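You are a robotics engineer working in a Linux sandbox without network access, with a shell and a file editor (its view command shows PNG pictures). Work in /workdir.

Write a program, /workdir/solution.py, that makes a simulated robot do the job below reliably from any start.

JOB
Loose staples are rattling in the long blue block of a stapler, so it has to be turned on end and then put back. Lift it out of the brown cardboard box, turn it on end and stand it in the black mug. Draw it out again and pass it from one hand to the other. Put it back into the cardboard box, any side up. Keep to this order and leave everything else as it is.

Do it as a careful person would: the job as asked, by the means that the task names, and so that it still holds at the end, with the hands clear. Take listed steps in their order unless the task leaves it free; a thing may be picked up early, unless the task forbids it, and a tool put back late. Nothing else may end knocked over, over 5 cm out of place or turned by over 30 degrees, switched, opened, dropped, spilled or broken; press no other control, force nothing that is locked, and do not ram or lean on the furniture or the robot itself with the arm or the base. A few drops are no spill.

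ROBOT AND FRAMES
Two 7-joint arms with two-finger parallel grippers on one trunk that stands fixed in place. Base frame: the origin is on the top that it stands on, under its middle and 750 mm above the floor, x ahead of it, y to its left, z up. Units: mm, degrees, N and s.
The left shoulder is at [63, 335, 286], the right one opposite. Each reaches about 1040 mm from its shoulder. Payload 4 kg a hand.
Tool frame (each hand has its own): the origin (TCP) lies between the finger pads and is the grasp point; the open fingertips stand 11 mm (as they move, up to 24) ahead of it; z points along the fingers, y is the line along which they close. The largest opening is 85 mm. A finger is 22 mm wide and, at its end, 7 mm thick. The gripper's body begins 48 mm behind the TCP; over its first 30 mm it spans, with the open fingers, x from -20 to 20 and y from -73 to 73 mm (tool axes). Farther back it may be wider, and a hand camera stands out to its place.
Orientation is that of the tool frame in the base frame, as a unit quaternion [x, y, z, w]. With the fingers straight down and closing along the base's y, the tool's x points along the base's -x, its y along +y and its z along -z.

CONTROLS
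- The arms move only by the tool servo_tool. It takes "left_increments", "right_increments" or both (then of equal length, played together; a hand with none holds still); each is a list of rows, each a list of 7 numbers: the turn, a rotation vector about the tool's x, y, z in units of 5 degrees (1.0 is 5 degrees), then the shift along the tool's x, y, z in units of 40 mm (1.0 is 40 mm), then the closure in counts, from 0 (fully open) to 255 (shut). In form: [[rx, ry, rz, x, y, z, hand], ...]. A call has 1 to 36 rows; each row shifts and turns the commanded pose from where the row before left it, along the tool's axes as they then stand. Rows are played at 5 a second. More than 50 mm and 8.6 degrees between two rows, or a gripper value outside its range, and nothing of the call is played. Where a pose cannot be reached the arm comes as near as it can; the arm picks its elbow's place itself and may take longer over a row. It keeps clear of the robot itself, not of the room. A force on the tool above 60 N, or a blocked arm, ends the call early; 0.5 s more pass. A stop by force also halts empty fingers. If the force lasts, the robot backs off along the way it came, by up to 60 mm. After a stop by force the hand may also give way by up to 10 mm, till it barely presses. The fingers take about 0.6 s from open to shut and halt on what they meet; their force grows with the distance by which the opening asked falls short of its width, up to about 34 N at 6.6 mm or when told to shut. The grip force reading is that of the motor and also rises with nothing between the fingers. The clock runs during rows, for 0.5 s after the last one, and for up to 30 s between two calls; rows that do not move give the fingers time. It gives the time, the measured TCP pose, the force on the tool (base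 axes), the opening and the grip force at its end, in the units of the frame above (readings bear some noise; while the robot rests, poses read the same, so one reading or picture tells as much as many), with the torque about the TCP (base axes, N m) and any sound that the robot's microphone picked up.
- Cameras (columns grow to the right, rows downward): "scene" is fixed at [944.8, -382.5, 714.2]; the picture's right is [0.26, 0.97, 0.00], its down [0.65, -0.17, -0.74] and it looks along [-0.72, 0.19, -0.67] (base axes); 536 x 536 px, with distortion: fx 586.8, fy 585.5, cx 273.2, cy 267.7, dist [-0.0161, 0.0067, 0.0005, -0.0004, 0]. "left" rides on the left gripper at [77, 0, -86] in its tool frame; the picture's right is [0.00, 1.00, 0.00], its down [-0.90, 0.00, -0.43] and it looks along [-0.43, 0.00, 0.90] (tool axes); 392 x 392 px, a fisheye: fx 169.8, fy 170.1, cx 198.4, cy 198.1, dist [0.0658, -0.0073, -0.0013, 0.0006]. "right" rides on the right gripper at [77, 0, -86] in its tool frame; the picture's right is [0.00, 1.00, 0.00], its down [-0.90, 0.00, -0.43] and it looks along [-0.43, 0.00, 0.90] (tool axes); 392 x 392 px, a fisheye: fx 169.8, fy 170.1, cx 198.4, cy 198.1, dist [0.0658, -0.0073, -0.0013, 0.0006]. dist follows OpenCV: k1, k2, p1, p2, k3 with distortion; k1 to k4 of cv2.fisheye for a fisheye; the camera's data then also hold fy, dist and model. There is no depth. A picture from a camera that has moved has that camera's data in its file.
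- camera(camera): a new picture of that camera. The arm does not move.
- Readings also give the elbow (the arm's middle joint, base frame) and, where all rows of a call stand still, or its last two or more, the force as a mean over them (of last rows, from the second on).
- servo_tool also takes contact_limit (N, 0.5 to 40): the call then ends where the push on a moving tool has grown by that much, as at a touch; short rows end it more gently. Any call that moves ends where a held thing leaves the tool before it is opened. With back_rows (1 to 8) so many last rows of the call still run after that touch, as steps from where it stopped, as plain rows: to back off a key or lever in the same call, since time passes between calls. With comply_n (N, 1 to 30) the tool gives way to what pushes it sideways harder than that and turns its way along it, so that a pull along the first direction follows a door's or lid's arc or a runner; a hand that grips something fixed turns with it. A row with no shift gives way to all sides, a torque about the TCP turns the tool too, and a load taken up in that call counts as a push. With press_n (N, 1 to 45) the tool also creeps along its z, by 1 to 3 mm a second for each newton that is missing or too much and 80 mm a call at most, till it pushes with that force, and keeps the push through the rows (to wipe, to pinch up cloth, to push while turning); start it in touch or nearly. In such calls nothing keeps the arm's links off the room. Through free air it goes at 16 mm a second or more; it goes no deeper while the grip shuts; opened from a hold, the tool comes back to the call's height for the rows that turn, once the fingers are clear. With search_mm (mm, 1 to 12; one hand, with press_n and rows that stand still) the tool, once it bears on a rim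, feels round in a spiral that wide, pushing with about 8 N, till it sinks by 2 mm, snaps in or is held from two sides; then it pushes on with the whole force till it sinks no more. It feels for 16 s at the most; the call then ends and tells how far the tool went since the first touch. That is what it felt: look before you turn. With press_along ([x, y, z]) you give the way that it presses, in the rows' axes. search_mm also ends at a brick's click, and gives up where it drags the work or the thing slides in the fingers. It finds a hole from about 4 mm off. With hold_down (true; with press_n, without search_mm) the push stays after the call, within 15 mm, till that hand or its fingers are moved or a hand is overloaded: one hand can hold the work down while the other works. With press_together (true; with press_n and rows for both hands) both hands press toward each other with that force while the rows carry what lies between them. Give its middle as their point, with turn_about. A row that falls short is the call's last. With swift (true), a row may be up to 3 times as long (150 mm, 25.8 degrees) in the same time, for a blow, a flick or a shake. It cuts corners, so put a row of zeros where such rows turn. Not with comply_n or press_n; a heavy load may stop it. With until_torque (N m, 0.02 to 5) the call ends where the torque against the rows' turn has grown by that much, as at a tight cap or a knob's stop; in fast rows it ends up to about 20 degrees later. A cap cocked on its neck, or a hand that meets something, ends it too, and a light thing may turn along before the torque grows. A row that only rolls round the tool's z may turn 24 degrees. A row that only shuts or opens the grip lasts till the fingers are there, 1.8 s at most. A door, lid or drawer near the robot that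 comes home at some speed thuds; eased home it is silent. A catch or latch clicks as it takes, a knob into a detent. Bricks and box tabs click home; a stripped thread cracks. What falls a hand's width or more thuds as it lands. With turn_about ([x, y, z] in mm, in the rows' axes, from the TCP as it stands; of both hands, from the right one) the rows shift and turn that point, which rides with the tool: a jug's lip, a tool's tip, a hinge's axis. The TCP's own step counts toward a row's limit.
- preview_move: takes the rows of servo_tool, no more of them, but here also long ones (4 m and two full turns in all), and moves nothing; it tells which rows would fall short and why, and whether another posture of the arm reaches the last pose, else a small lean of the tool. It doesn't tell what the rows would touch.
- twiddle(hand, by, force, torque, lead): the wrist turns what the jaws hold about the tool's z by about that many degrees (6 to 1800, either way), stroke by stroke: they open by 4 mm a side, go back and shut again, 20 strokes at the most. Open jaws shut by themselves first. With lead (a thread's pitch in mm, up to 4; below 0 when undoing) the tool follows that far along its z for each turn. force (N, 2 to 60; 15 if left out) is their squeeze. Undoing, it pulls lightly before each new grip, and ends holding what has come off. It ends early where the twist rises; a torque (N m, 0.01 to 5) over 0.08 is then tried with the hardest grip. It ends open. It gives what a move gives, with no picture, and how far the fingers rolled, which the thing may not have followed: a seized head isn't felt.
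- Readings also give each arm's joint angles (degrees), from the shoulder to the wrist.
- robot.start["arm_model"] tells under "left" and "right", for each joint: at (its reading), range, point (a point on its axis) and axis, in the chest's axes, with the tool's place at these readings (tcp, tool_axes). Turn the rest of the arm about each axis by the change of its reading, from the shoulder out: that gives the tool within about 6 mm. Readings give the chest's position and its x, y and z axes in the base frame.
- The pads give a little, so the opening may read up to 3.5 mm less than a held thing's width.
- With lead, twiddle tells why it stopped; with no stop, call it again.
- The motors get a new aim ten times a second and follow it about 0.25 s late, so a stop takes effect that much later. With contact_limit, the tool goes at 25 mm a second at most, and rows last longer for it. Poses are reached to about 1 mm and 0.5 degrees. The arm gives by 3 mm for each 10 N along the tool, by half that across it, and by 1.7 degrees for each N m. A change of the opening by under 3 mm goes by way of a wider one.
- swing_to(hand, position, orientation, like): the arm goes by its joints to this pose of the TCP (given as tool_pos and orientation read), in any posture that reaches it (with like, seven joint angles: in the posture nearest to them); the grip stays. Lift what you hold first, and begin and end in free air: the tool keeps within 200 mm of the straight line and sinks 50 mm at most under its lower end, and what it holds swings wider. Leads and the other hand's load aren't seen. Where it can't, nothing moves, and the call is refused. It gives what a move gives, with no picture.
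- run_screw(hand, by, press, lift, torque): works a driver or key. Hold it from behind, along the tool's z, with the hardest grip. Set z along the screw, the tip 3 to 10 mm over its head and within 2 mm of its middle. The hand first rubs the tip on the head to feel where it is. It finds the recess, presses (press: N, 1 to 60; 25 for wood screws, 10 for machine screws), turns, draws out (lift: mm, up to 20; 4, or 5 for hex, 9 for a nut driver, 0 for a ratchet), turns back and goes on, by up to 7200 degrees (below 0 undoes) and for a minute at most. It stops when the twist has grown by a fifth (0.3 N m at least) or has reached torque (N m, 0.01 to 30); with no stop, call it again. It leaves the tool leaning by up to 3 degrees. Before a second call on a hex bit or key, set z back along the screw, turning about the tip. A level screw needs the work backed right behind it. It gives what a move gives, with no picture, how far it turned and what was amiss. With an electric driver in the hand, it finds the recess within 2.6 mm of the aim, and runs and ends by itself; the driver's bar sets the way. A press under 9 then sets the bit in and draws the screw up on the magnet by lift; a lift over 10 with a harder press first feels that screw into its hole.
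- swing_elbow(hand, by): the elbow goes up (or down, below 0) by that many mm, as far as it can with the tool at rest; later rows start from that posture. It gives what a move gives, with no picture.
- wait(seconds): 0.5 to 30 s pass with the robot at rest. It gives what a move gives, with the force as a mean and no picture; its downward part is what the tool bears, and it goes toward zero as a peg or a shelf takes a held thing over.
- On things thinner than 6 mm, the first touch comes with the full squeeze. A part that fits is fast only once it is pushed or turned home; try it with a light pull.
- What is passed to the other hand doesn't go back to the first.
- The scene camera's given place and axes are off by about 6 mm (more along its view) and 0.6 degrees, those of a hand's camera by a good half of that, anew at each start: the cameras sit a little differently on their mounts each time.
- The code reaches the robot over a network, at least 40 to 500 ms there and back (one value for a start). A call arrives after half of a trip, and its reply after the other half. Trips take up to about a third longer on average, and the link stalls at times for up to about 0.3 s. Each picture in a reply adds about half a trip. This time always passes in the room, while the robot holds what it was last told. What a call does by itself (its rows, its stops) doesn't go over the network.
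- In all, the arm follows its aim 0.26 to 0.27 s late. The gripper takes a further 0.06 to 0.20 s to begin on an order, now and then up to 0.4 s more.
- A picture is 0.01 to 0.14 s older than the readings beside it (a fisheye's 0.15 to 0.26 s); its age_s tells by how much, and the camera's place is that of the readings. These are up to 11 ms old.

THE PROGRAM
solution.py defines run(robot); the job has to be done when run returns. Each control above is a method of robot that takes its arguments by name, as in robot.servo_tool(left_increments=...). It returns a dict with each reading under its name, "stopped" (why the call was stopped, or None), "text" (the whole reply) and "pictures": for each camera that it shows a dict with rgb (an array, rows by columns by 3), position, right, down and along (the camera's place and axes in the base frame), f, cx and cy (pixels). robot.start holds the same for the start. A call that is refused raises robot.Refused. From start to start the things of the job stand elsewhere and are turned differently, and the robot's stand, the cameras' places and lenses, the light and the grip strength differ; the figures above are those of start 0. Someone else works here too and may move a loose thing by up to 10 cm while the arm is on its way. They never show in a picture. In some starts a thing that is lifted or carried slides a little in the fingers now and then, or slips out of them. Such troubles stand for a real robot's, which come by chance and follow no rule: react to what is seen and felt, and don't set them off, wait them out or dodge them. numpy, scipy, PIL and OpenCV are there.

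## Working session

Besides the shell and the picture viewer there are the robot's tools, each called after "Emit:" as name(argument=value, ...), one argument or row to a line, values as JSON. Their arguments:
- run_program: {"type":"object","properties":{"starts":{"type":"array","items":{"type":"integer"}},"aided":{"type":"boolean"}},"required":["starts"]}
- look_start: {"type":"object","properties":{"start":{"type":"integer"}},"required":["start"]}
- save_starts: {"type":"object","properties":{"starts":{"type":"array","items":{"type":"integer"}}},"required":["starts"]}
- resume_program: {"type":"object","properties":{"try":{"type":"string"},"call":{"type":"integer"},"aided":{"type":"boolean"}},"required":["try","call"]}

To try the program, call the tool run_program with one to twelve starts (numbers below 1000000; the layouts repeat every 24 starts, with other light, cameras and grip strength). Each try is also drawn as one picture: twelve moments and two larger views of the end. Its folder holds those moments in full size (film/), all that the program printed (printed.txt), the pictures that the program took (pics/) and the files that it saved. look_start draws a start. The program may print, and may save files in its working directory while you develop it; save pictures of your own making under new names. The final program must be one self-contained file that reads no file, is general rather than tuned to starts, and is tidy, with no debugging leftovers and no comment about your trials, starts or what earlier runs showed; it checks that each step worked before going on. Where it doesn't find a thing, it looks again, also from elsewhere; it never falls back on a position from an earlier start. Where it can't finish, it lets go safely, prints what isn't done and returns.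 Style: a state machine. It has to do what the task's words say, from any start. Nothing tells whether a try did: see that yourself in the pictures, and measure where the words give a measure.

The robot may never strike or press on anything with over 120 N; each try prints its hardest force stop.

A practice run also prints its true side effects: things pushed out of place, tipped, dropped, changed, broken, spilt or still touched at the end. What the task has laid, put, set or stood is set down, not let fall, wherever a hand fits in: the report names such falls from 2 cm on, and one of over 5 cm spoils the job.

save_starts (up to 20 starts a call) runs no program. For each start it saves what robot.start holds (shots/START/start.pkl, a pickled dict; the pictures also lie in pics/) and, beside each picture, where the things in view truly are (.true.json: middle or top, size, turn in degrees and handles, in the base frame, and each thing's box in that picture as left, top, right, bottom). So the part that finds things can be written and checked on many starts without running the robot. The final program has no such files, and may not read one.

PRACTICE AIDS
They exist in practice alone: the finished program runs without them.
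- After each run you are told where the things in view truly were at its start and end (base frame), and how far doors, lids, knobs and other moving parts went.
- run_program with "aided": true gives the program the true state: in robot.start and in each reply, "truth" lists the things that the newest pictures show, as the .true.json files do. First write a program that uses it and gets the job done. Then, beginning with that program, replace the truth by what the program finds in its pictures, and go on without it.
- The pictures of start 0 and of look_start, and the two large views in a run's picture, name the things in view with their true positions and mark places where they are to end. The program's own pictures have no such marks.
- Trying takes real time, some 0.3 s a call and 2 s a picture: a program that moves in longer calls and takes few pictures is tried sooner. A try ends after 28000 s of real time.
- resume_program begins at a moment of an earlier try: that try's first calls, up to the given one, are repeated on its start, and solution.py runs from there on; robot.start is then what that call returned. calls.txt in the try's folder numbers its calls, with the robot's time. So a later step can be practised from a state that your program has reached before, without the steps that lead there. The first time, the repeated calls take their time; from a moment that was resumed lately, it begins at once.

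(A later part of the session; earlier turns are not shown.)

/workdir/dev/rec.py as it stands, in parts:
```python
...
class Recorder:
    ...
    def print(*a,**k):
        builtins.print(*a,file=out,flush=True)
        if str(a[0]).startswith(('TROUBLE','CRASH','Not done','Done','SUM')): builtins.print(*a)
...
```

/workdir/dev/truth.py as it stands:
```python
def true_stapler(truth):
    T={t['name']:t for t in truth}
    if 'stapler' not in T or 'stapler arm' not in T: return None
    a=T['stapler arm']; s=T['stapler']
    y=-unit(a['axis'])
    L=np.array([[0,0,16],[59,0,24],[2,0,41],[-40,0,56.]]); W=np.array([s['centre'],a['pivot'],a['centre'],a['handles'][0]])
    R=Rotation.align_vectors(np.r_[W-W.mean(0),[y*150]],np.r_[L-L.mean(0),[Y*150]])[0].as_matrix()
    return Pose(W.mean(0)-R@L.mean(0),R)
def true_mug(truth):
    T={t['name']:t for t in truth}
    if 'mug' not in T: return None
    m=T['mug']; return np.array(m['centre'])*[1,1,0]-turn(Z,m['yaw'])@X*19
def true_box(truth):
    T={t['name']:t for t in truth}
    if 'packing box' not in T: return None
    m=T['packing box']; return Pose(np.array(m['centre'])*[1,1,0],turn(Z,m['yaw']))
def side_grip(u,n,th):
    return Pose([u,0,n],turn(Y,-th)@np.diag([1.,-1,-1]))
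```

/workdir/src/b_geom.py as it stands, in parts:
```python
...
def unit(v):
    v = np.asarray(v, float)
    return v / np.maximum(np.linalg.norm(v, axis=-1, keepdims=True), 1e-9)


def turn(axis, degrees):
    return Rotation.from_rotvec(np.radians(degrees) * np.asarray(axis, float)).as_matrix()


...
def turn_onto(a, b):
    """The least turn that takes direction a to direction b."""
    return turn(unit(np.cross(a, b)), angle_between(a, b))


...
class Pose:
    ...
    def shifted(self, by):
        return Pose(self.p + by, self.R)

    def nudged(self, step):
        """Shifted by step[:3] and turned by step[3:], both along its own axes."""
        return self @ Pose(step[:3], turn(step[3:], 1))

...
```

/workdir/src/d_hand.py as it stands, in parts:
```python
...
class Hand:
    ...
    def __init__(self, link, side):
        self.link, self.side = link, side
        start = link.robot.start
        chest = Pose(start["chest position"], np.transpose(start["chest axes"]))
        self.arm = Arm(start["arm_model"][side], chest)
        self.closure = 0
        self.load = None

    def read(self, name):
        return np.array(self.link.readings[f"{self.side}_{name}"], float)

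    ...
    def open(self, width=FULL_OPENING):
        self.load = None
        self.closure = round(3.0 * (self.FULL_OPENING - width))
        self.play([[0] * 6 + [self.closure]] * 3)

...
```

```bash
cd /workdir && python3 - <<'E'
import pickle,numpy as np
for s in range(40):
    d=pickle.load(open(f'shots/{s}/start.pkl','rb'))
    l,r=np.round(d['left_joint angles']).astype(int),np.round(d['right_joint angles']).astype(int)
    if l[1]<0 or r[1]<0 or s<3 or abs(l[0])>90 or abs(r[0])>90 or l[5]<0 or r[5]<0: print(s,l,r,d['right_orientation'])
E
head -3 runs/009_start3/log.txt; python3 - <<'E'
import pickle,cv2,numpy as np
L=pickle.load(open('/workdir/runs/009_start10/log.pkl','rb'))
ims=[]
for e in L[1:]:
    im=e['reply']['pictures'][e['cam']]['rgb'][:,:,::-1]
    im=cv2.resize(im,(300,300),interpolation=cv2.INTER_AREA); cv2.putText(im,f"{e['note']} {e['cam']}",(5,15),0,0.5,(0,255,255),1); ims.append(im)
ims=[i for k,i in enumerate(ims) if k not in (1,9)]
while len(ims)%6: ims.append(ims[0]*0)
cv2.imwrite('/workdir/dev/c.png',np.vstack([np.hstack(ims[i:i+6]) for i in range(0,len(ims),6)]))
E
```

```text
0 [ 31  45 -17  44  12  92 137] [  22   27   64   80  -24   88 -139] [-0.001, 1.0, -0.001, 0.001]
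1 [ 46  12   8  74  -2  93 142] [110 -30  64  96  27  97 134] [0.0, 1.0, 0.0, 0.0]
2 [ 24  37 -16  46   9  98 144] [  13   25   53   76  -20   88 -142] [0.0, 1.0, 0.0, 0.0]
3 [ 14  22 -25  80   9  80 141] [118 -32  73 103  30  87 131] [0.0, 1.0, 0.0, 0.001]
5 [ 68  14  38  76  -9  92 149] [117 -30  73 100  28  90 133] [0.0, 1.0, 0.0, 0.001]
6 [ 20  35 -19  54  11  93 145] [117 -27  72  91  26  97 136] [0.0, 1.0, 0.0, 0.001]
8 [ 21  14 -24  86   6  82 135] [118 -39  78  96  38  92 138] [0.0, 1.0, 0.0, 0.001]
10 [ 29  26 -12  55   5 100 141] [ 34  -4   7  95   0  88 153] [0.0, 1.0, 0.0, 0.0]
11 [  9  22 -31  82  11  79 140] [112 -28  67  93  26  98 136] [0.0, 1.0, 0.0, 0.0]
13 [ 19  23 -20  77   8  81 141] [112 -28  68  94  26  97 136] [0.0, 1.0, 0.0, 0.0]
14 [ 41  28   5  57  -2  96 144] [122 -32  74 100  31  90 129] [0.0, 1.0, 0.0, 0.001]
15 [ 30  26 -11  60   5  94 141] [121 -36  70 104  34  90 125] [0.0, 1.0, 0.0, 0.0]
17 [ 20  14 -24  87   6  80 135] [108 -33  62 101  29  95 132] [0.0, 1.0, 0.0, 0.0]
18 [ 25  25 -18  65   7  91 139] [114 -30  71 103  28  88 134] [0.0, 1.0, 0.0, 0.001]
19 [ 22  13 -21  85   5  83 136] [122 -30  71  91  29  99 131] [0.0, 1.0, 0.0, 0.001]
22 [ 27  41 -18  46  12  95 140] [107 -34  74  96  33  94 147] [0.0, 1.0, 0.0, 0.0]
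23 [ 34  26  -4  54   2 101 143] [111 -33  65 103  29  92 132] [0.0, 1.0, 0.0, 0.0]
25 [ 24  25 -19  65   8  91 139] [124 -33  72  96  32  94 127] [0.0, 1.0, 0.0, 0.0]
26 [ 24  38 -18  51  11  92 142] [112 -29  66  96  27  96 135] [0.0, 1.0, 0.0, 0.0]
29 [ 13  21 -24  81   9  79 142] [124 -32  74  96  30  93 129] [0.0, 1.0, 0.0, 0.001]
31 [ 24  23 -16  60   6  97 142] [ 85 -14  46  95  10  95 142] [0.0, 1.0, 0.0, 0.0]
33 [ 15  36 -27  60  15  87 142] [113 -29  68  96  27  95 134] [0.0, 1.0, 0.0, 0.0]
35 [ 33  28  -9  56   4  96 139] [ 93 -24  60  98  21  94 146] [-0.001, 1.0, 0.0, 0.0]
36 [ -3  20 -42  82  13  84 141] [ 28  -2   0  89   0  92 152] [0.0, 1.0, 0.0, 0.001]
37 [ 20   9 -19  80   3  92 141] [ 84 -12  48  96   8  91 143] [0.0, 1.0, 0.0, 0.0]
39 [ 27  39 -13  47   8  95 143] [ 83 -10  48  94   8  93 144] [0.0, 1.0, 0.0, 0.0]
  #1 3.9 servo_t l n=16 p=[399.3, 329.4, 339.2] F=[0.1, 0.3, -0.4] op=85.0 J=[-1, 4, -1, 96, 0, 80, 60] ez=706 
  #2 11.8 servo_t r n=36 p=[526.6, -229.6, 236.0] F=[0.3, -0.5, -0.2] op=85.0 J=[168, -36, 130, 84, 37, 80, -118] ez=628 
  #3 12.8 servo_t r n=2 p=[535.7, -225.2, 229.4] F=[0.4, 0.3, 0.5] op=85.0 J=[169, -38, 131, 83, 38, 81, -133] ez=620 
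```

View /workdir/dev/c.png

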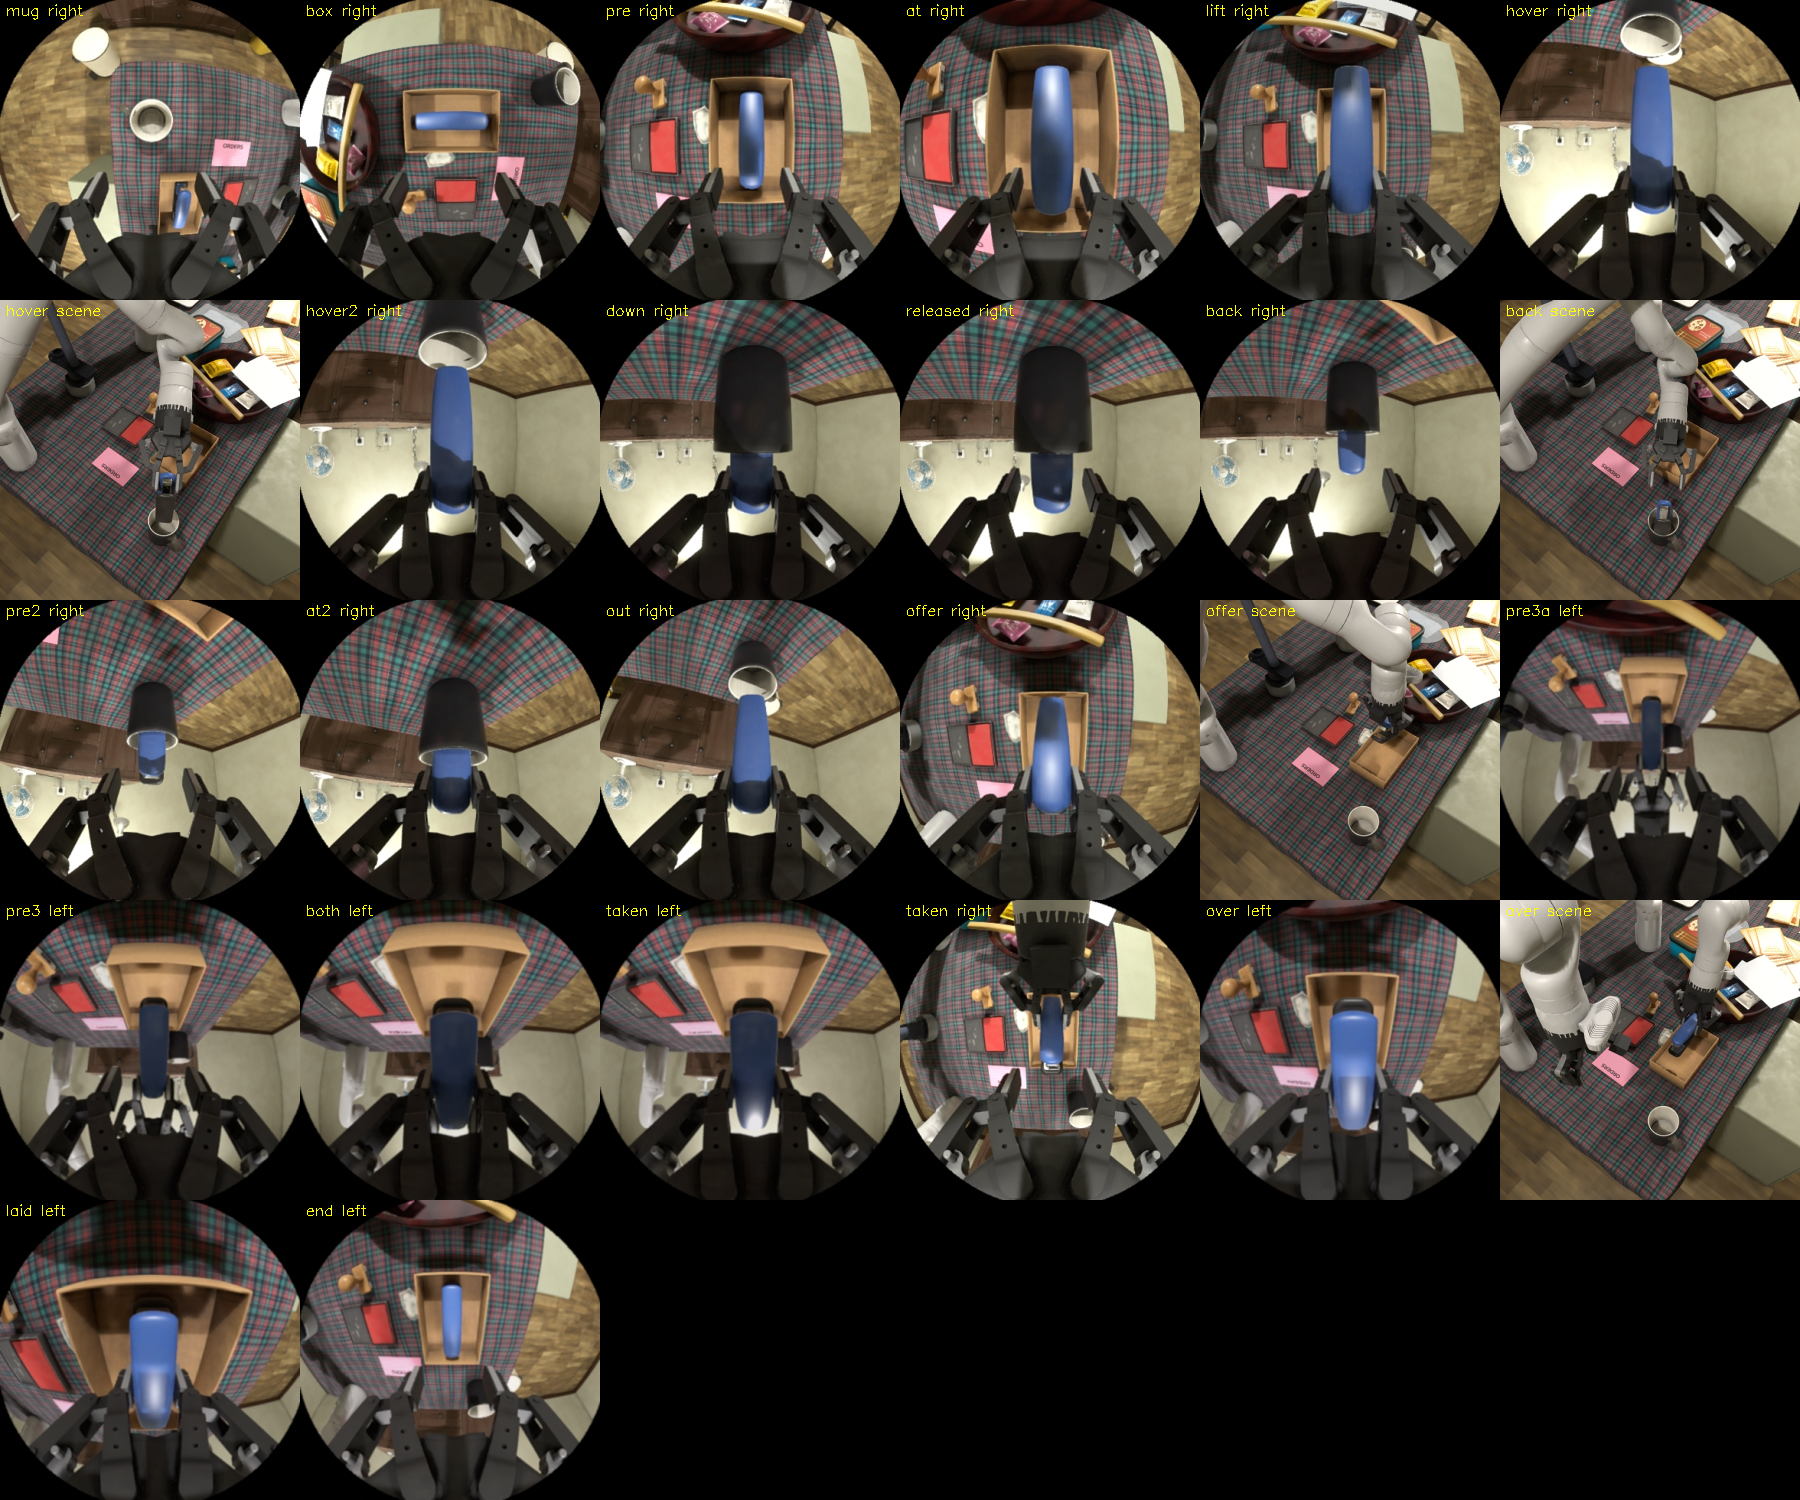

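```bash
cd /workdir && cat > src/e_view.py <<'E'

# ------------------------------------------------------------------ seeing

class View:
    """One picture with its camera, and the colour maps that tell the things apart."""

    def __init__(self, picture, mount=Pose(), gains=(1, 1, 1)):
        u, _, v = np.linalg.svd(np.transpose([picture["right"], picture["down"], picture["along"]]))
        self.given = Pose(picture["position"], u @ v)
        self.pose = self.given @ mount
        self.focal = np.array([picture["f"], picture.get("fy", picture["f"])])
        self.centre = np.array([picture["cx"], picture["cy"]])
        self.lens = np.r_[picture.get("dist", []), np.zeros(5)]
        self.fisheye = picture.get("model") == "fisheye"
        self.rgb = cv2.GaussianBlur(picture["rgb"].astype(np.float32), (0, 0), 0.6) * np.float32(gains)
        red, green, blue = cv2.split(self.rgb)
        self.maps = {
            "blue": np.clip(np.minimum(blue - green, 0.75 * (blue - red)) / (blue + 12) / 0.25, -0.2, 1),
            "brown": np.clip(np.minimum(red - green, 1.2 * (green - blue)) / (red + 12) / 0.2, -0.2, 1),
            "light": np.log(np.minimum(green, blue) + 12),
            "dark": -np.log(self.rgb.max(axis=2) + 12),
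        }

    def project(self, points, camera=None):
        camera = camera or self.pose
        x, y, z = np.moveaxis((np.asarray(points) - camera.p) @ camera.R, -1, 0)
        k = self.lens
        if self.fisheye:
            r = np.hypot(x, y) + 1e-9
            t = np.arctan2(r, z)
            scale = t * (1 + k[0] * t ** 2 + k[1] * t ** 4 + k[2] * t ** 6 + k[3] * t ** 8) / r
            x, y = x * scale, y * scale
        else:
            depth = np.maximum(z, 0.5 * np.hypot(x, y) + 1e-6)
            x, y = x / depth, y / depth
            r2 = x * x + y * y
            scale = 1 + k[0] * r2 + k[1] * r2 ** 2 + k[4] * r2 ** 3
            x, y = (x * scale + 2 * k[2] * x * y + k[3] * (r2 + 2 * x * x),
                    y * scale + 2 * k[3] * x * y + k[2] * (r2 + 2 * y * y))
        return np.stack([x, y], -1) * self.focal + self.centre

    def rays(self, pixels):
        pixels = (np.asarray(pixels, float) - self.centre) / self.focal
        ideal = pixels
        if self.fisheye:
            t = r = np.linalg.norm(pixels, axis=-1, keepdims=True) + 1e-9
            for _ in range(6):
                t = r / (1 + sum(self.lens[i] * t ** (2 * i + 2) for i in range(4)))
            ideal = pixels / r * np.tan(np.minimum(t, 1.5))
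        return unit(np.concatenate([ideal, np.ones_like(ideal[..., :1])], -1)) @ self.pose.R.T

    def shows(self, pixels, margin=4):
        size = np.array(self.rgb.shape[1::-1])
        inside = ((pixels > margin) & (pixels < size - 1 - margin)).all(-1)
        if self.fisheye:
            inside &= np.linalg.norm(pixels - self.centre, axis=-1) < 0.53 * size[0] - margin
        return inside

    @staticmethod
    def sample(image, pixels):
        return cv2.remap(image, np.float32(pixels), None, cv2.INTER_LINEAR, borderMode=cv2.BORDER_REPLICATE)

    def edges(self, colour, pixels, normals, reach):
        """How far out along each normal the colour ends (pixels), and how plain that edge is."""
        offsets = np.arange(-2 * reach - 6, 2 * reach + 7) / 2
        lines = pixels[:, None] + offsets[:, None] * normals[:, None]
        value, rgb = self.sample(self.maps[colour], lines), self.sample(self.rgb, lines)
        drop = (value[:, :-12] + value[:, 2:-10] - value[:, 10:-2] - value[:, 12:]) / 2
        change = np.linalg.norm(rgb[:, 4:-8] - rgb[:, 8:-4], axis=2)
        change /= change.max(axis=1, keepdims=True) + 8
        score = np.clip(drop, 0, 0.8) * (0.3 + change) * (1 - 0.4 * (offsets[6:-6] / reach) ** 2)
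        rows, best = np.arange(len(score)), np.clip(score.argmax(1), 1, score.shape[1] - 2)
        before, at, after = (score[rows, best + i] for i in (-1, 0, 1))
        fine = np.clip(0.5 * (after - before) / np.maximum(2 * at - before - after, 1e-6), -1, 1)
        return offsets[6:-6][best] + fine / 2, np.clip(drop[rows, best] / 0.4 - 0.3, 0, 1)


def silhouette(corners, eye, spacing=4.0):
    """Points along the outline of a convex solid as seen from eye, and the outline's direction."""
    rays = unit(corners - eye)
    flat = rays @ turn_onto(Z, rays.mean(0))
    flat = flat[:, :2] / np.maximum(flat[:, 2:], 0.05)
    loop = corners[cv2.convexHull(np.float32(flat), returnPoints=False)[:, 0]]
    loop = np.vstack([loop, loop[:1]])
    seen = np.r_[0, np.cumsum(np.linalg.norm(np.diff(unit(loop - eye), axis=0), axis=1))]
    stride = spacing / np.linalg.norm(corners.mean(0) - eye)
    at = np.arange(0.5 * stride, seen[-1], stride)
    side = np.searchsorted(seen, at) - 1
    points = np.transpose([np.interp(at, seen, axis) for axis in loop.T])
    return points, unit(loop[side + 1] - loop[side])


def cuboid(xs, ys, zs):
    return np.array([(x, y, z) for x in xs for y in ys for z in zs], float)

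E
cat > dev/lib.py <<'E'
import pickle, glob, os, sys, json
for f in sorted(glob.glob('/workdir/src/[a-e]_*.py')): exec(open(f).read())
exec(open('/workdir/dev/truth.py').read())
np.set_printoptions(precision=2,suppress=True,linewidth=160)
def shot(s):
    d=pickle.load(open(f'/workdir/shots/{s}/start.pkl','rb')); T=[]
    for c in ('scene','left','right'): T+=json.load(open(f'/workdir/shots/{s}/pics/000_{c}.true.json'))['things']
    d['truth']=T; return d
def tile(ims,cols,out='/workdir/dev/c.png'):
    ims=list(ims)
    while len(ims)%cols: ims.append(ims[0]*0)
    cv2.imwrite(out,np.vstack([np.hstack(ims[i:i+cols]) for i in range(0,len(ims),cols)]))
E
cat > dev/shape.py <<'E'
exec(open('/workdir/dev/lib.py').read())
from scipy.optimize import least_squares
from scipy.sparse import lil_matrix
U=np.array([0,.012,.035,.09,.2,.35,.5,.65,.8,.91,.965,.988,1.])
def cover(q):
    u=q[0]+(q[1]-q[0])*U; w,t,b=q[2:15],q[15:28],q[28:41]; s=q[41]
    prof=np.array([[1,0],[1,s],[q[42],q[43]],[q[44],q[45]],[0,1]])
    prof=np.r_[prof,prof[-2::-1]*[-1,1]]
    return np.array([[u[i],w[i]*a,b[i]+(t[i]-b[i])*c] for i in range(len(U)) for a,c in prof])
w0=np.array([8,11,14,16,17,17.5,17.5,17,16,15,13,11,8.]); t0=np.array([50,53,55,56,57,57,56,53,48,44,41,39,36.]); b0=np.array([42,42,42,42,41.5,40,38.5,36,32,29,28,28,28.])
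q0=np.r_[-69,72,w0,t0,b0,.4,.85,.75,.5,.94]
BOXP=cuboid((-95,95),(-62.5,62.5),(0,50))
obs=[]; g=0
def add(pic,S,B,g): obs.append(dict(v=View(pic),S=S,B=B,g=g))
for s in range(40):
    d=shot(s); B=true_box(d['truth']); add(d['pictures']['scene'],B.shifted(Z*4),B,g); g+=1
for r in sorted(glob.glob('/workdir/runs/009_*')):
    L=pickle.load(open(r+'/log.pkl','rb')); B=true_box(L[0]['reply']['truth'])
    for e in L[1:]:
        if e['note'] in('box','pre','at') and e['cam']=='right': add(e['reply']['pictures']['right'],B.shifted(Z*4),B,g)
    g+=1
B=Pose([460,-80,0],turn(Z,90))
for tag,cam,r in pickle.load(open('/workdir/runs/003_start0/log.pkl','rb')):
    if cam=='right' and not tag.startswith('mug'): add(r['pictures'][cam],B.shifted(Z*4),B,g)
g+=1
G=g; x=np.r_[q0,np.zeros(6*G)]; nq=len(q0)
def contour(C,eye):
    rays=unit(C-eye); flat=rays@turn_onto(Z,rays.mean(0)); flat=flat[:,:2]/flat[:,2:]
    idx=cv2.convexHull(np.float32(flat),returnPoints=False)[:,0]; out=[]
    for a,b in zip(idx,np.roll(idx,-1)):
        n=max(1,int(np.linalg.norm(rays[a]-rays[b])*np.linalg.norm(C[a]-eye)/3))
        out+=[(a,b,(k+.5)/n) for k in range(n)]
    o=np.array(out); return o[:,0].astype(int),o[:,1].astype(int),o[:,2:]
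def parts(q):
    C=cover(q); return C
for it,reach in enumerate([9,6,4,3,3,2,2]):
    C=cover(x[:nq]); M=[]
    for o in obs:
        v=o['v']; cam=v.given.nudged(x[nq+6*o['g']:][:6])
        for name,P,pose,col in (('c',C,o['S'],'blue'),('b',BOXP,o['B'],'brown')):
            W=pose(P); a,b,t=contour(W,cam.p)
            p=W[a]+(W[b]-W[a])*t; px=v.project(p,cam); d=unit(v.project(p+unit(W[b]-W[a])*.1,cam)-px); n=np.c_[d[:,1],-d[:,0]]
            off,wt=v.edges(col,px,n,reach); wt=wt*v.shows(px)
            if name=='c': wt=wt*((abs(P[a,0]-P[b,0])<45))
            else: wt=wt*.6
            M.append((o,name,pose,a,b,t,px+n*off[:,None],n,wt))
    def res(x):
        C=cover(x[:nq]); out=[]
        for o,name,pose,a,b,t,tg,n,wt in M:
            P=C if name=='c' else BOXP; cam=o['v'].given.nudged(x[nq+6*o['g']:][:6])
            out.append(((o['v'].project(pose(P[a]+(P[b]-P[a])*t),cam)-tg)*n).sum(1)*wt)
        q=x[:nq]; dq=q-q0
        reg=[dq[:41]*.1,dq[41:]*10]+[np.diff(dq[k:k+13],2)*.7 for k in (2,15,28)]
        return np.concatenate(out+reg+[(x[nq:].reshape(-1,6)/[5,5,5,.5,.5,.5]).ravel()*.7])
    r0=res(x); J=np.zeros((len(r0),len(x)))
    grp=np.concatenate([np.full(len(m[-1]),m[0]['g']) for m in M]+[np.full(nq+33,-1),np.repeat(np.arange(G),6)])
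    for k in range(3):
        r0=res(x)
        for j in range(nq):
            e=np.zeros(len(x)); e[j]=.01; J[:,j]=(res(x+e)-r0)/.01
        for j in range(6):
            e=np.zeros(len(x)); e[nq+j::6]=.01; d=(res(x+e)-r0)/.01; m=grp>=0; J[np.nonzero(m)[0],nq+6*grp[m]+j]=d[m]
        w=1/(1+(r0/(reach*.25))**2); w[-(nq+33+6*G):]=1
        x=x-np.linalg.solve(J.T@(J*w[:,None]),J.T@(w*r0))
    print(reach,np.median(abs(r0[r0!=0])))
q=x[:nq]; print('u',q[0]+(q[1]-q[0])*U); print('w',q[2:15]); print('t',q[15:28]); print('b',q[28:41]); print(q[41:])
print(x[nq:].reshape(-1,6)[40:]); print(x[nq:].reshape(-1,6)[:40].std(0),x[nq:].reshape(-1,6)[:40].mean(0))
pickle.dump((x,nq),open('/workdir/dev/shape.pkl','wb'))
E
time python3 dev/shape.py
```

```text
9 0.2118868148427655
6 0.15787099533759502
4 0.13926387858503483
3 0.12403526878474624
3 0.12444412433556803
2 0.10202708932463236
2 0.10153901343784366
u [-67.49 -65.81 -62.59 -54.89 -39.49 -18.5    2.49  23.49  44.48  59.87  67.57  70.79  72.47]
w [ 7.43 11.03 14.82 16.37 17.4  17.67 17.44 17.37 17.2  16.69 16.17 12.9   7.76]
t [56.7  57.41 57.86 58.52 59.37 58.91 56.87 52.8  47.37 43.74 41.79 40.61 38.97]
b [43.78 46.12 47.28 47.55 46.84 45.15 43.72 41.47 37.88 34.83 33.   31.69 30.42]
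[0.51 0.9  0.81 0.54 0.97]
[[ 3.85  2.19  9.69  0.56  0.66  0.1 ]
 [-1.82  2.64  0.57  0.36  0.98 -0.02]
 [ 1.81 -1.71 -7.5   0.11  0.26  0.25]
 [ 1.15 -1.24 -3.73  0.18  0.06  0.29]
 [-1.75 -4.4   4.63 -0.91 -0.23  0.26]
 [ 2.19  2.67  5.64 -0.17  0.76 -0.28]
 [ 0.95  1.99  4.69  0.31  0.19  0.12]
 [ 0.    0.    0.    0.    0.    0.  ]
 [ 0.    0.    0.    0.    0.    0.  ]
 [-5.73 -3.38  4.74 -0.84  0.28 -0.08]
 [ 0.    0.    0.    0.    0.    0.  ]
 [ 4.69 -4.26 -2.75 -0.23 -0.08  0.18]
 [-0.92  1.07  0.97  0.26  0.07  0.43]]
[1.94 2.08 6.52 0.28 0.33 0.29] [-0.2   0.44 -1.3  -0.07  0.06 -0.09]
real	0m55.832s
user	0m57.438s
sys	0m3.580s
```

```bash
cd /workdir && cat src/a_head.py src/b_geom.py src/c_arm.py src/d_hand.py
```

```text
"""Stand the stapler on end in the mug, pass it to the other hand, put it back in its box.

Units are mm, degrees and N; places are in the base frame unless a name says otherwise.
The stapler's own frame has its origin under the middle of its base, x toward the hinge
and z toward the blue cover.
"""
import enum
import math

import cv2
import numpy as np
from scipy.spatial.transform import Rotation

X, Y, Z = np.eye(3)


# ------------------------------------------------------------------ geometry

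def unit(v):
    v = np.asarray(v, float)
    return v / np.maximum(np.linalg.norm(v, axis=-1, keepdims=True), 1e-9)


def turn(axis, degrees):
    return Rotation.from_rotvec(np.radians(degrees) * np.asarray(axis, float)).as_matrix()


def turn_vector(matrix):
    return np.degrees(Rotation.from_matrix(matrix).as_rotvec())


def angle_between(a, b):
    return math.degrees(math.acos(np.clip(unit(a) @ unit(b), -1, 1)))


def turn_onto(a, b):
    """The least turn that takes direction a to direction b."""
    return turn(unit(np.cross(a, b)), angle_between(a, b))


def wrap(degrees):
    return (degrees + 180) % 360 - 180


class Pose:
    def __init__(self, p=(0, 0, 0), R=np.eye(3)):
        self.p, self.R = np.array(p, float), np.array(R, float)

    def __matmul__(self, other):
        return Pose(self(other.p), self.R @ other.R)

    def __call__(self, points):
        return np.asarray(points, float) @ self.R.T + self.p

    @property
    def inverse(self):
        return Pose(-self.R.T @ self.p, self.R.T)

    def shifted(self, by):
        return Pose(self.p + by, self.R)

    def nudged(self, step):
        """Shifted by step[:3] and turned by step[3:], both along its own axes."""
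        return self @ Pose(step[:3], turn(step[3:], 1))

    def offset_to(self, other):
        """The step for nudged() that leads to the other pose."""
        between = self.inverse @ other
        return np.r_[between.p, turn_vector(between.R)]

    def gap(self, other):
        step = self.offset_to(other)
        return np.linalg.norm(step[:3]), np.linalg.norm(step[3:])


DOWN = np.diag([-1.0, 1.0, -1.0])


def glide(start, goal, winding=0):
    """Poses along a straight line; the tool's lean and its heading change evenly."""
    leans = [turn_vector(turn_onto(-Z, pose.R[:, 2])) for pose in (start, goal)]
    level = [turn(lean, -1) @ pose.R @ DOWN for lean, pose in zip(leans, (start, goal))]
    heading = [math.degrees(math.atan2(m[1, 0], m[0, 0])) for m in level]
    swing = wrap(heading[1] - heading[0]) + 360 * winding
    angle = abs(swing) + np.linalg.norm(leans[1] - leans[0])
    count = max(1, math.ceil(max(np.linalg.norm(goal.p - start.p) / 35, angle / 7.5)))
    t = np.arange(1, count + 1)[:, None] / count
    axes = turn(leans[0] + t * (leans[1] - leans[0]), 1) @ turn(Z * (heading[0] + t * swing), 1) @ DOWN
    return [Pose(p, R) for p, R in zip(start.p + t * (goal.p - start.p), axes)]


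# ------------------------------------------------------------------ the robot

class Arm:
    """The arm as a ball shoulder, an elbow and a ball wrist; tells how well a path suits it."""

    SWIVELS = np.arange(-40.0, 41.0, 10.0)

    def __init__(self, model, chest):
        points = np.array(model["point"] + [model["tcp"]], float)
        axes = np.array(model["axis"], float)
        for i, reading in enumerate(model["at"]):
            undo = turn(axes[i], -reading)
            points[i + 1:] = (points[i + 1:] - points[i]) @ undo.T + points[i]
            axes[i + 1:] = axes[i + 1:] @ undo.T
        self.signs = np.sign(axes.sum(axis=1))
        self.low, self.high = np.array(model["range"], float).T
        self.shoulder = chest([points[0, 0], points[0, 1], points[1, 2]])
        self.upper, self.fore, self.hand = np.diff(points[[1, 3, 5, 7], 2])

    def joints(self, path, now):
        """Joint angles [swivel, pose, joint] along a path, carried on from the angles now."""
        tool = np.array([pose.R for pose in path])
        reach = np.array([pose.p for pose in path]) - self.hand * tool[:, :, 2] - self.shoulder
        length = np.linalg.norm(reach, axis=1, keepdims=True)
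        along = reach / length
        side = unit(np.cross(Z, along))
        lift = np.arccos(np.clip((self.upper ** 2 + length ** 2 - self.fore ** 2)
                                 / (2 * self.upper * length), -1, 1))
        swivel = np.radians(self.SWIVELS)[:, None, None]
        out = np.cos(swivel) * np.cross(along, side) + np.sin(swivel) * side
        upper = np.cos(lift) * along + np.sin(lift) * out
        fore = unit(reach - self.upper * upper)
        hinge = np.cross(out, along)
        wrist = np.stack([np.cross(hinge, fore), hinge, fore], -2) @ (tool * [-1, -1, 1])
        angles = np.zeros(upper.shape[:2] + (7,))
        angles[..., 3] = np.arccos(np.clip((upper * fore).sum(-1), -1, 1))
        angles[..., 4] = np.arctan2(wrist[..., 1, 2], wrist[..., 0, 2])
        angles[..., 5] = np.arccos(np.clip(wrist[..., 2, 2], -1, 1))
        angles[..., 6] = np.arctan2(wrist[..., 2, 1], -wrist[..., 2, 0])
        angles = np.degrees(angles) * self.signs
        if now[5] < 0:
            angles = angles * [1, 1, 1, 1, 1, -1, 1] + [0, 0, 0, 0, 180, 0, 180]
        first = np.broadcast_to(now, (len(angles), 1, 7))
        return np.unwrap(np.concatenate([first, angles], 1), axis=1, period=360)[:, 1:]

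    def ease(self, path, now):
        """The least room (degrees) that the joints keep on a path, and their angles at its end."""
        angles = self.joints(path, now)
        room = np.minimum(angles - self.low, self.high - angles)[..., 3:].min(-1)
        room = np.minimum(room, np.abs(angles[..., 5]) + 5) - 0.4 * np.abs(self.SWIVELS)[:, None]
        best = room.argmax(0)
        return room.max(0).min(), angles[best[-1], -1]

    def swivel(self, pose, elbow):
        """How far (degrees) the elbow has swung away from its highest place."""
        along = unit(pose.p - self.hand * pose.R[:, 2] - self.shoulder)
        side = unit(np.cross(Z, along))
        upper = np.asarray(elbow) - self.shoulder
        return math.degrees(math.atan2(upper @ side, upper @ np.cross(along, side)))


class Trouble(Exception):
    """A step did not work out; the job decides how to go on."""


class Dropped(Trouble):
    """The stapler has left the fingers."""


class Link:
    """The robot, with its newest readings."""

    def __init__(self, robot):
        self.robot, self.readings = robot, dict(robot.start)

    def call(self, control, **arguments):
        try:
            reply = getattr(self.robot, control)(**arguments)
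        except self.robot.Refused as refusal:
            raise Trouble(f"{control} was refused: {refusal}") from None
        self.readings.update(reply)
        return reply


class Hand:
    FULL_OPENING = 85.0

    def __init__(self, link, side):
        self.link, self.side = link, side
        start = link.robot.start
        chest = Pose(start["chest position"], np.transpose(start["chest axes"]))
        self.arm = Arm(start["arm_model"][side], chest)
        self.closure = 0
        self.load = None

    def read(self, name):
        return np.array(self.link.readings[f"{self.side}_{name}"], float)

    @property
    def pose(self):
        return Pose(self.read("tool_pos"), Rotation.from_quat(self.read("orientation")).as_matrix())

    def route(self, *goals):
        """The path through the goals that suits the joints best, and the room it leaves them."""
        pose, angles, least, legs = self.pose, self.read("joint angles"), np.inf, []
        for goal in goals:
            paths = [glide(pose, goal, winding) for winding in (0, 1, -1)]
            rated = [(*self.arm.ease(path, angles), path) for path in paths]
            room, angles, path = max(rated, key=lambda r: min(r[0], 25) - 0.2 * len(r[2]))
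            pose, least = goal, min(least, room)
            legs.append(path)
        return least, legs

    def follow(self, path, **guards):
        """Play a path; returns why the robot stopped it early, or None."""
        for first in range(0, len(path), 36):
            part = [self.pose] + path[first:first + 36]
            steps = np.array([a.offset_to(b) for a, b in zip(part, part[1:])])
            rows = np.c_[steps[:, 3:] / 5, steps[:, :3] / 40, np.full(len(steps), self.closure)]
            stopped = self.play(rows.tolist(), **guards)
            if stopped:
                return stopped
        return None

    def play(self, rows, **guards):
        stopped = self.link.call("servo_tool", **{f"{self.side}_increments": rows}, **guards)["stopped"]
        if self.load is not None and (self.read("opening") < 15 or "left the" in (stopped or "")):
            self.load = None
            raise Dropped(f"the stapler left the {self.side} hand")
        return stopped

    def move(self, goal):
        """Go through free air to a pose."""
        for _ in range(3):
            stopped = self.follow(self.route(goal)[1][0])
            if stopped:
                raise Trouble(stopped)
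            distance, angle = self.pose.gap(goal)
            if distance < 3 and angle < 2:
                return
        raise Trouble(f"the {self.side} hand does not reach {goal.p.round()}")

    def feel(self, goal, limit):
        """Go slowly to a pose, or until a touch; tells whether there was one."""
        count = max(1, math.ceil(self.pose.gap(goal)[0] / 4))
        step = self.pose.offset_to(goal)
        path = [self.pose.nudged(step * (i + 1) / count) for i in range(count)]
        return self.follow(path, contact_limit=limit) is not None

    def open(self, width=FULL_OPENING):
        self.load = None
        self.closure = round(3.0 * (self.FULL_OPENING - width))
        self.play([[0] * 6 + [self.closure]] * 3)

    def shut(self):
        self.closure = 255
        self.play([[0] * 6 + [self.closure]] * 4)
        return float(self.read("opening"))
```

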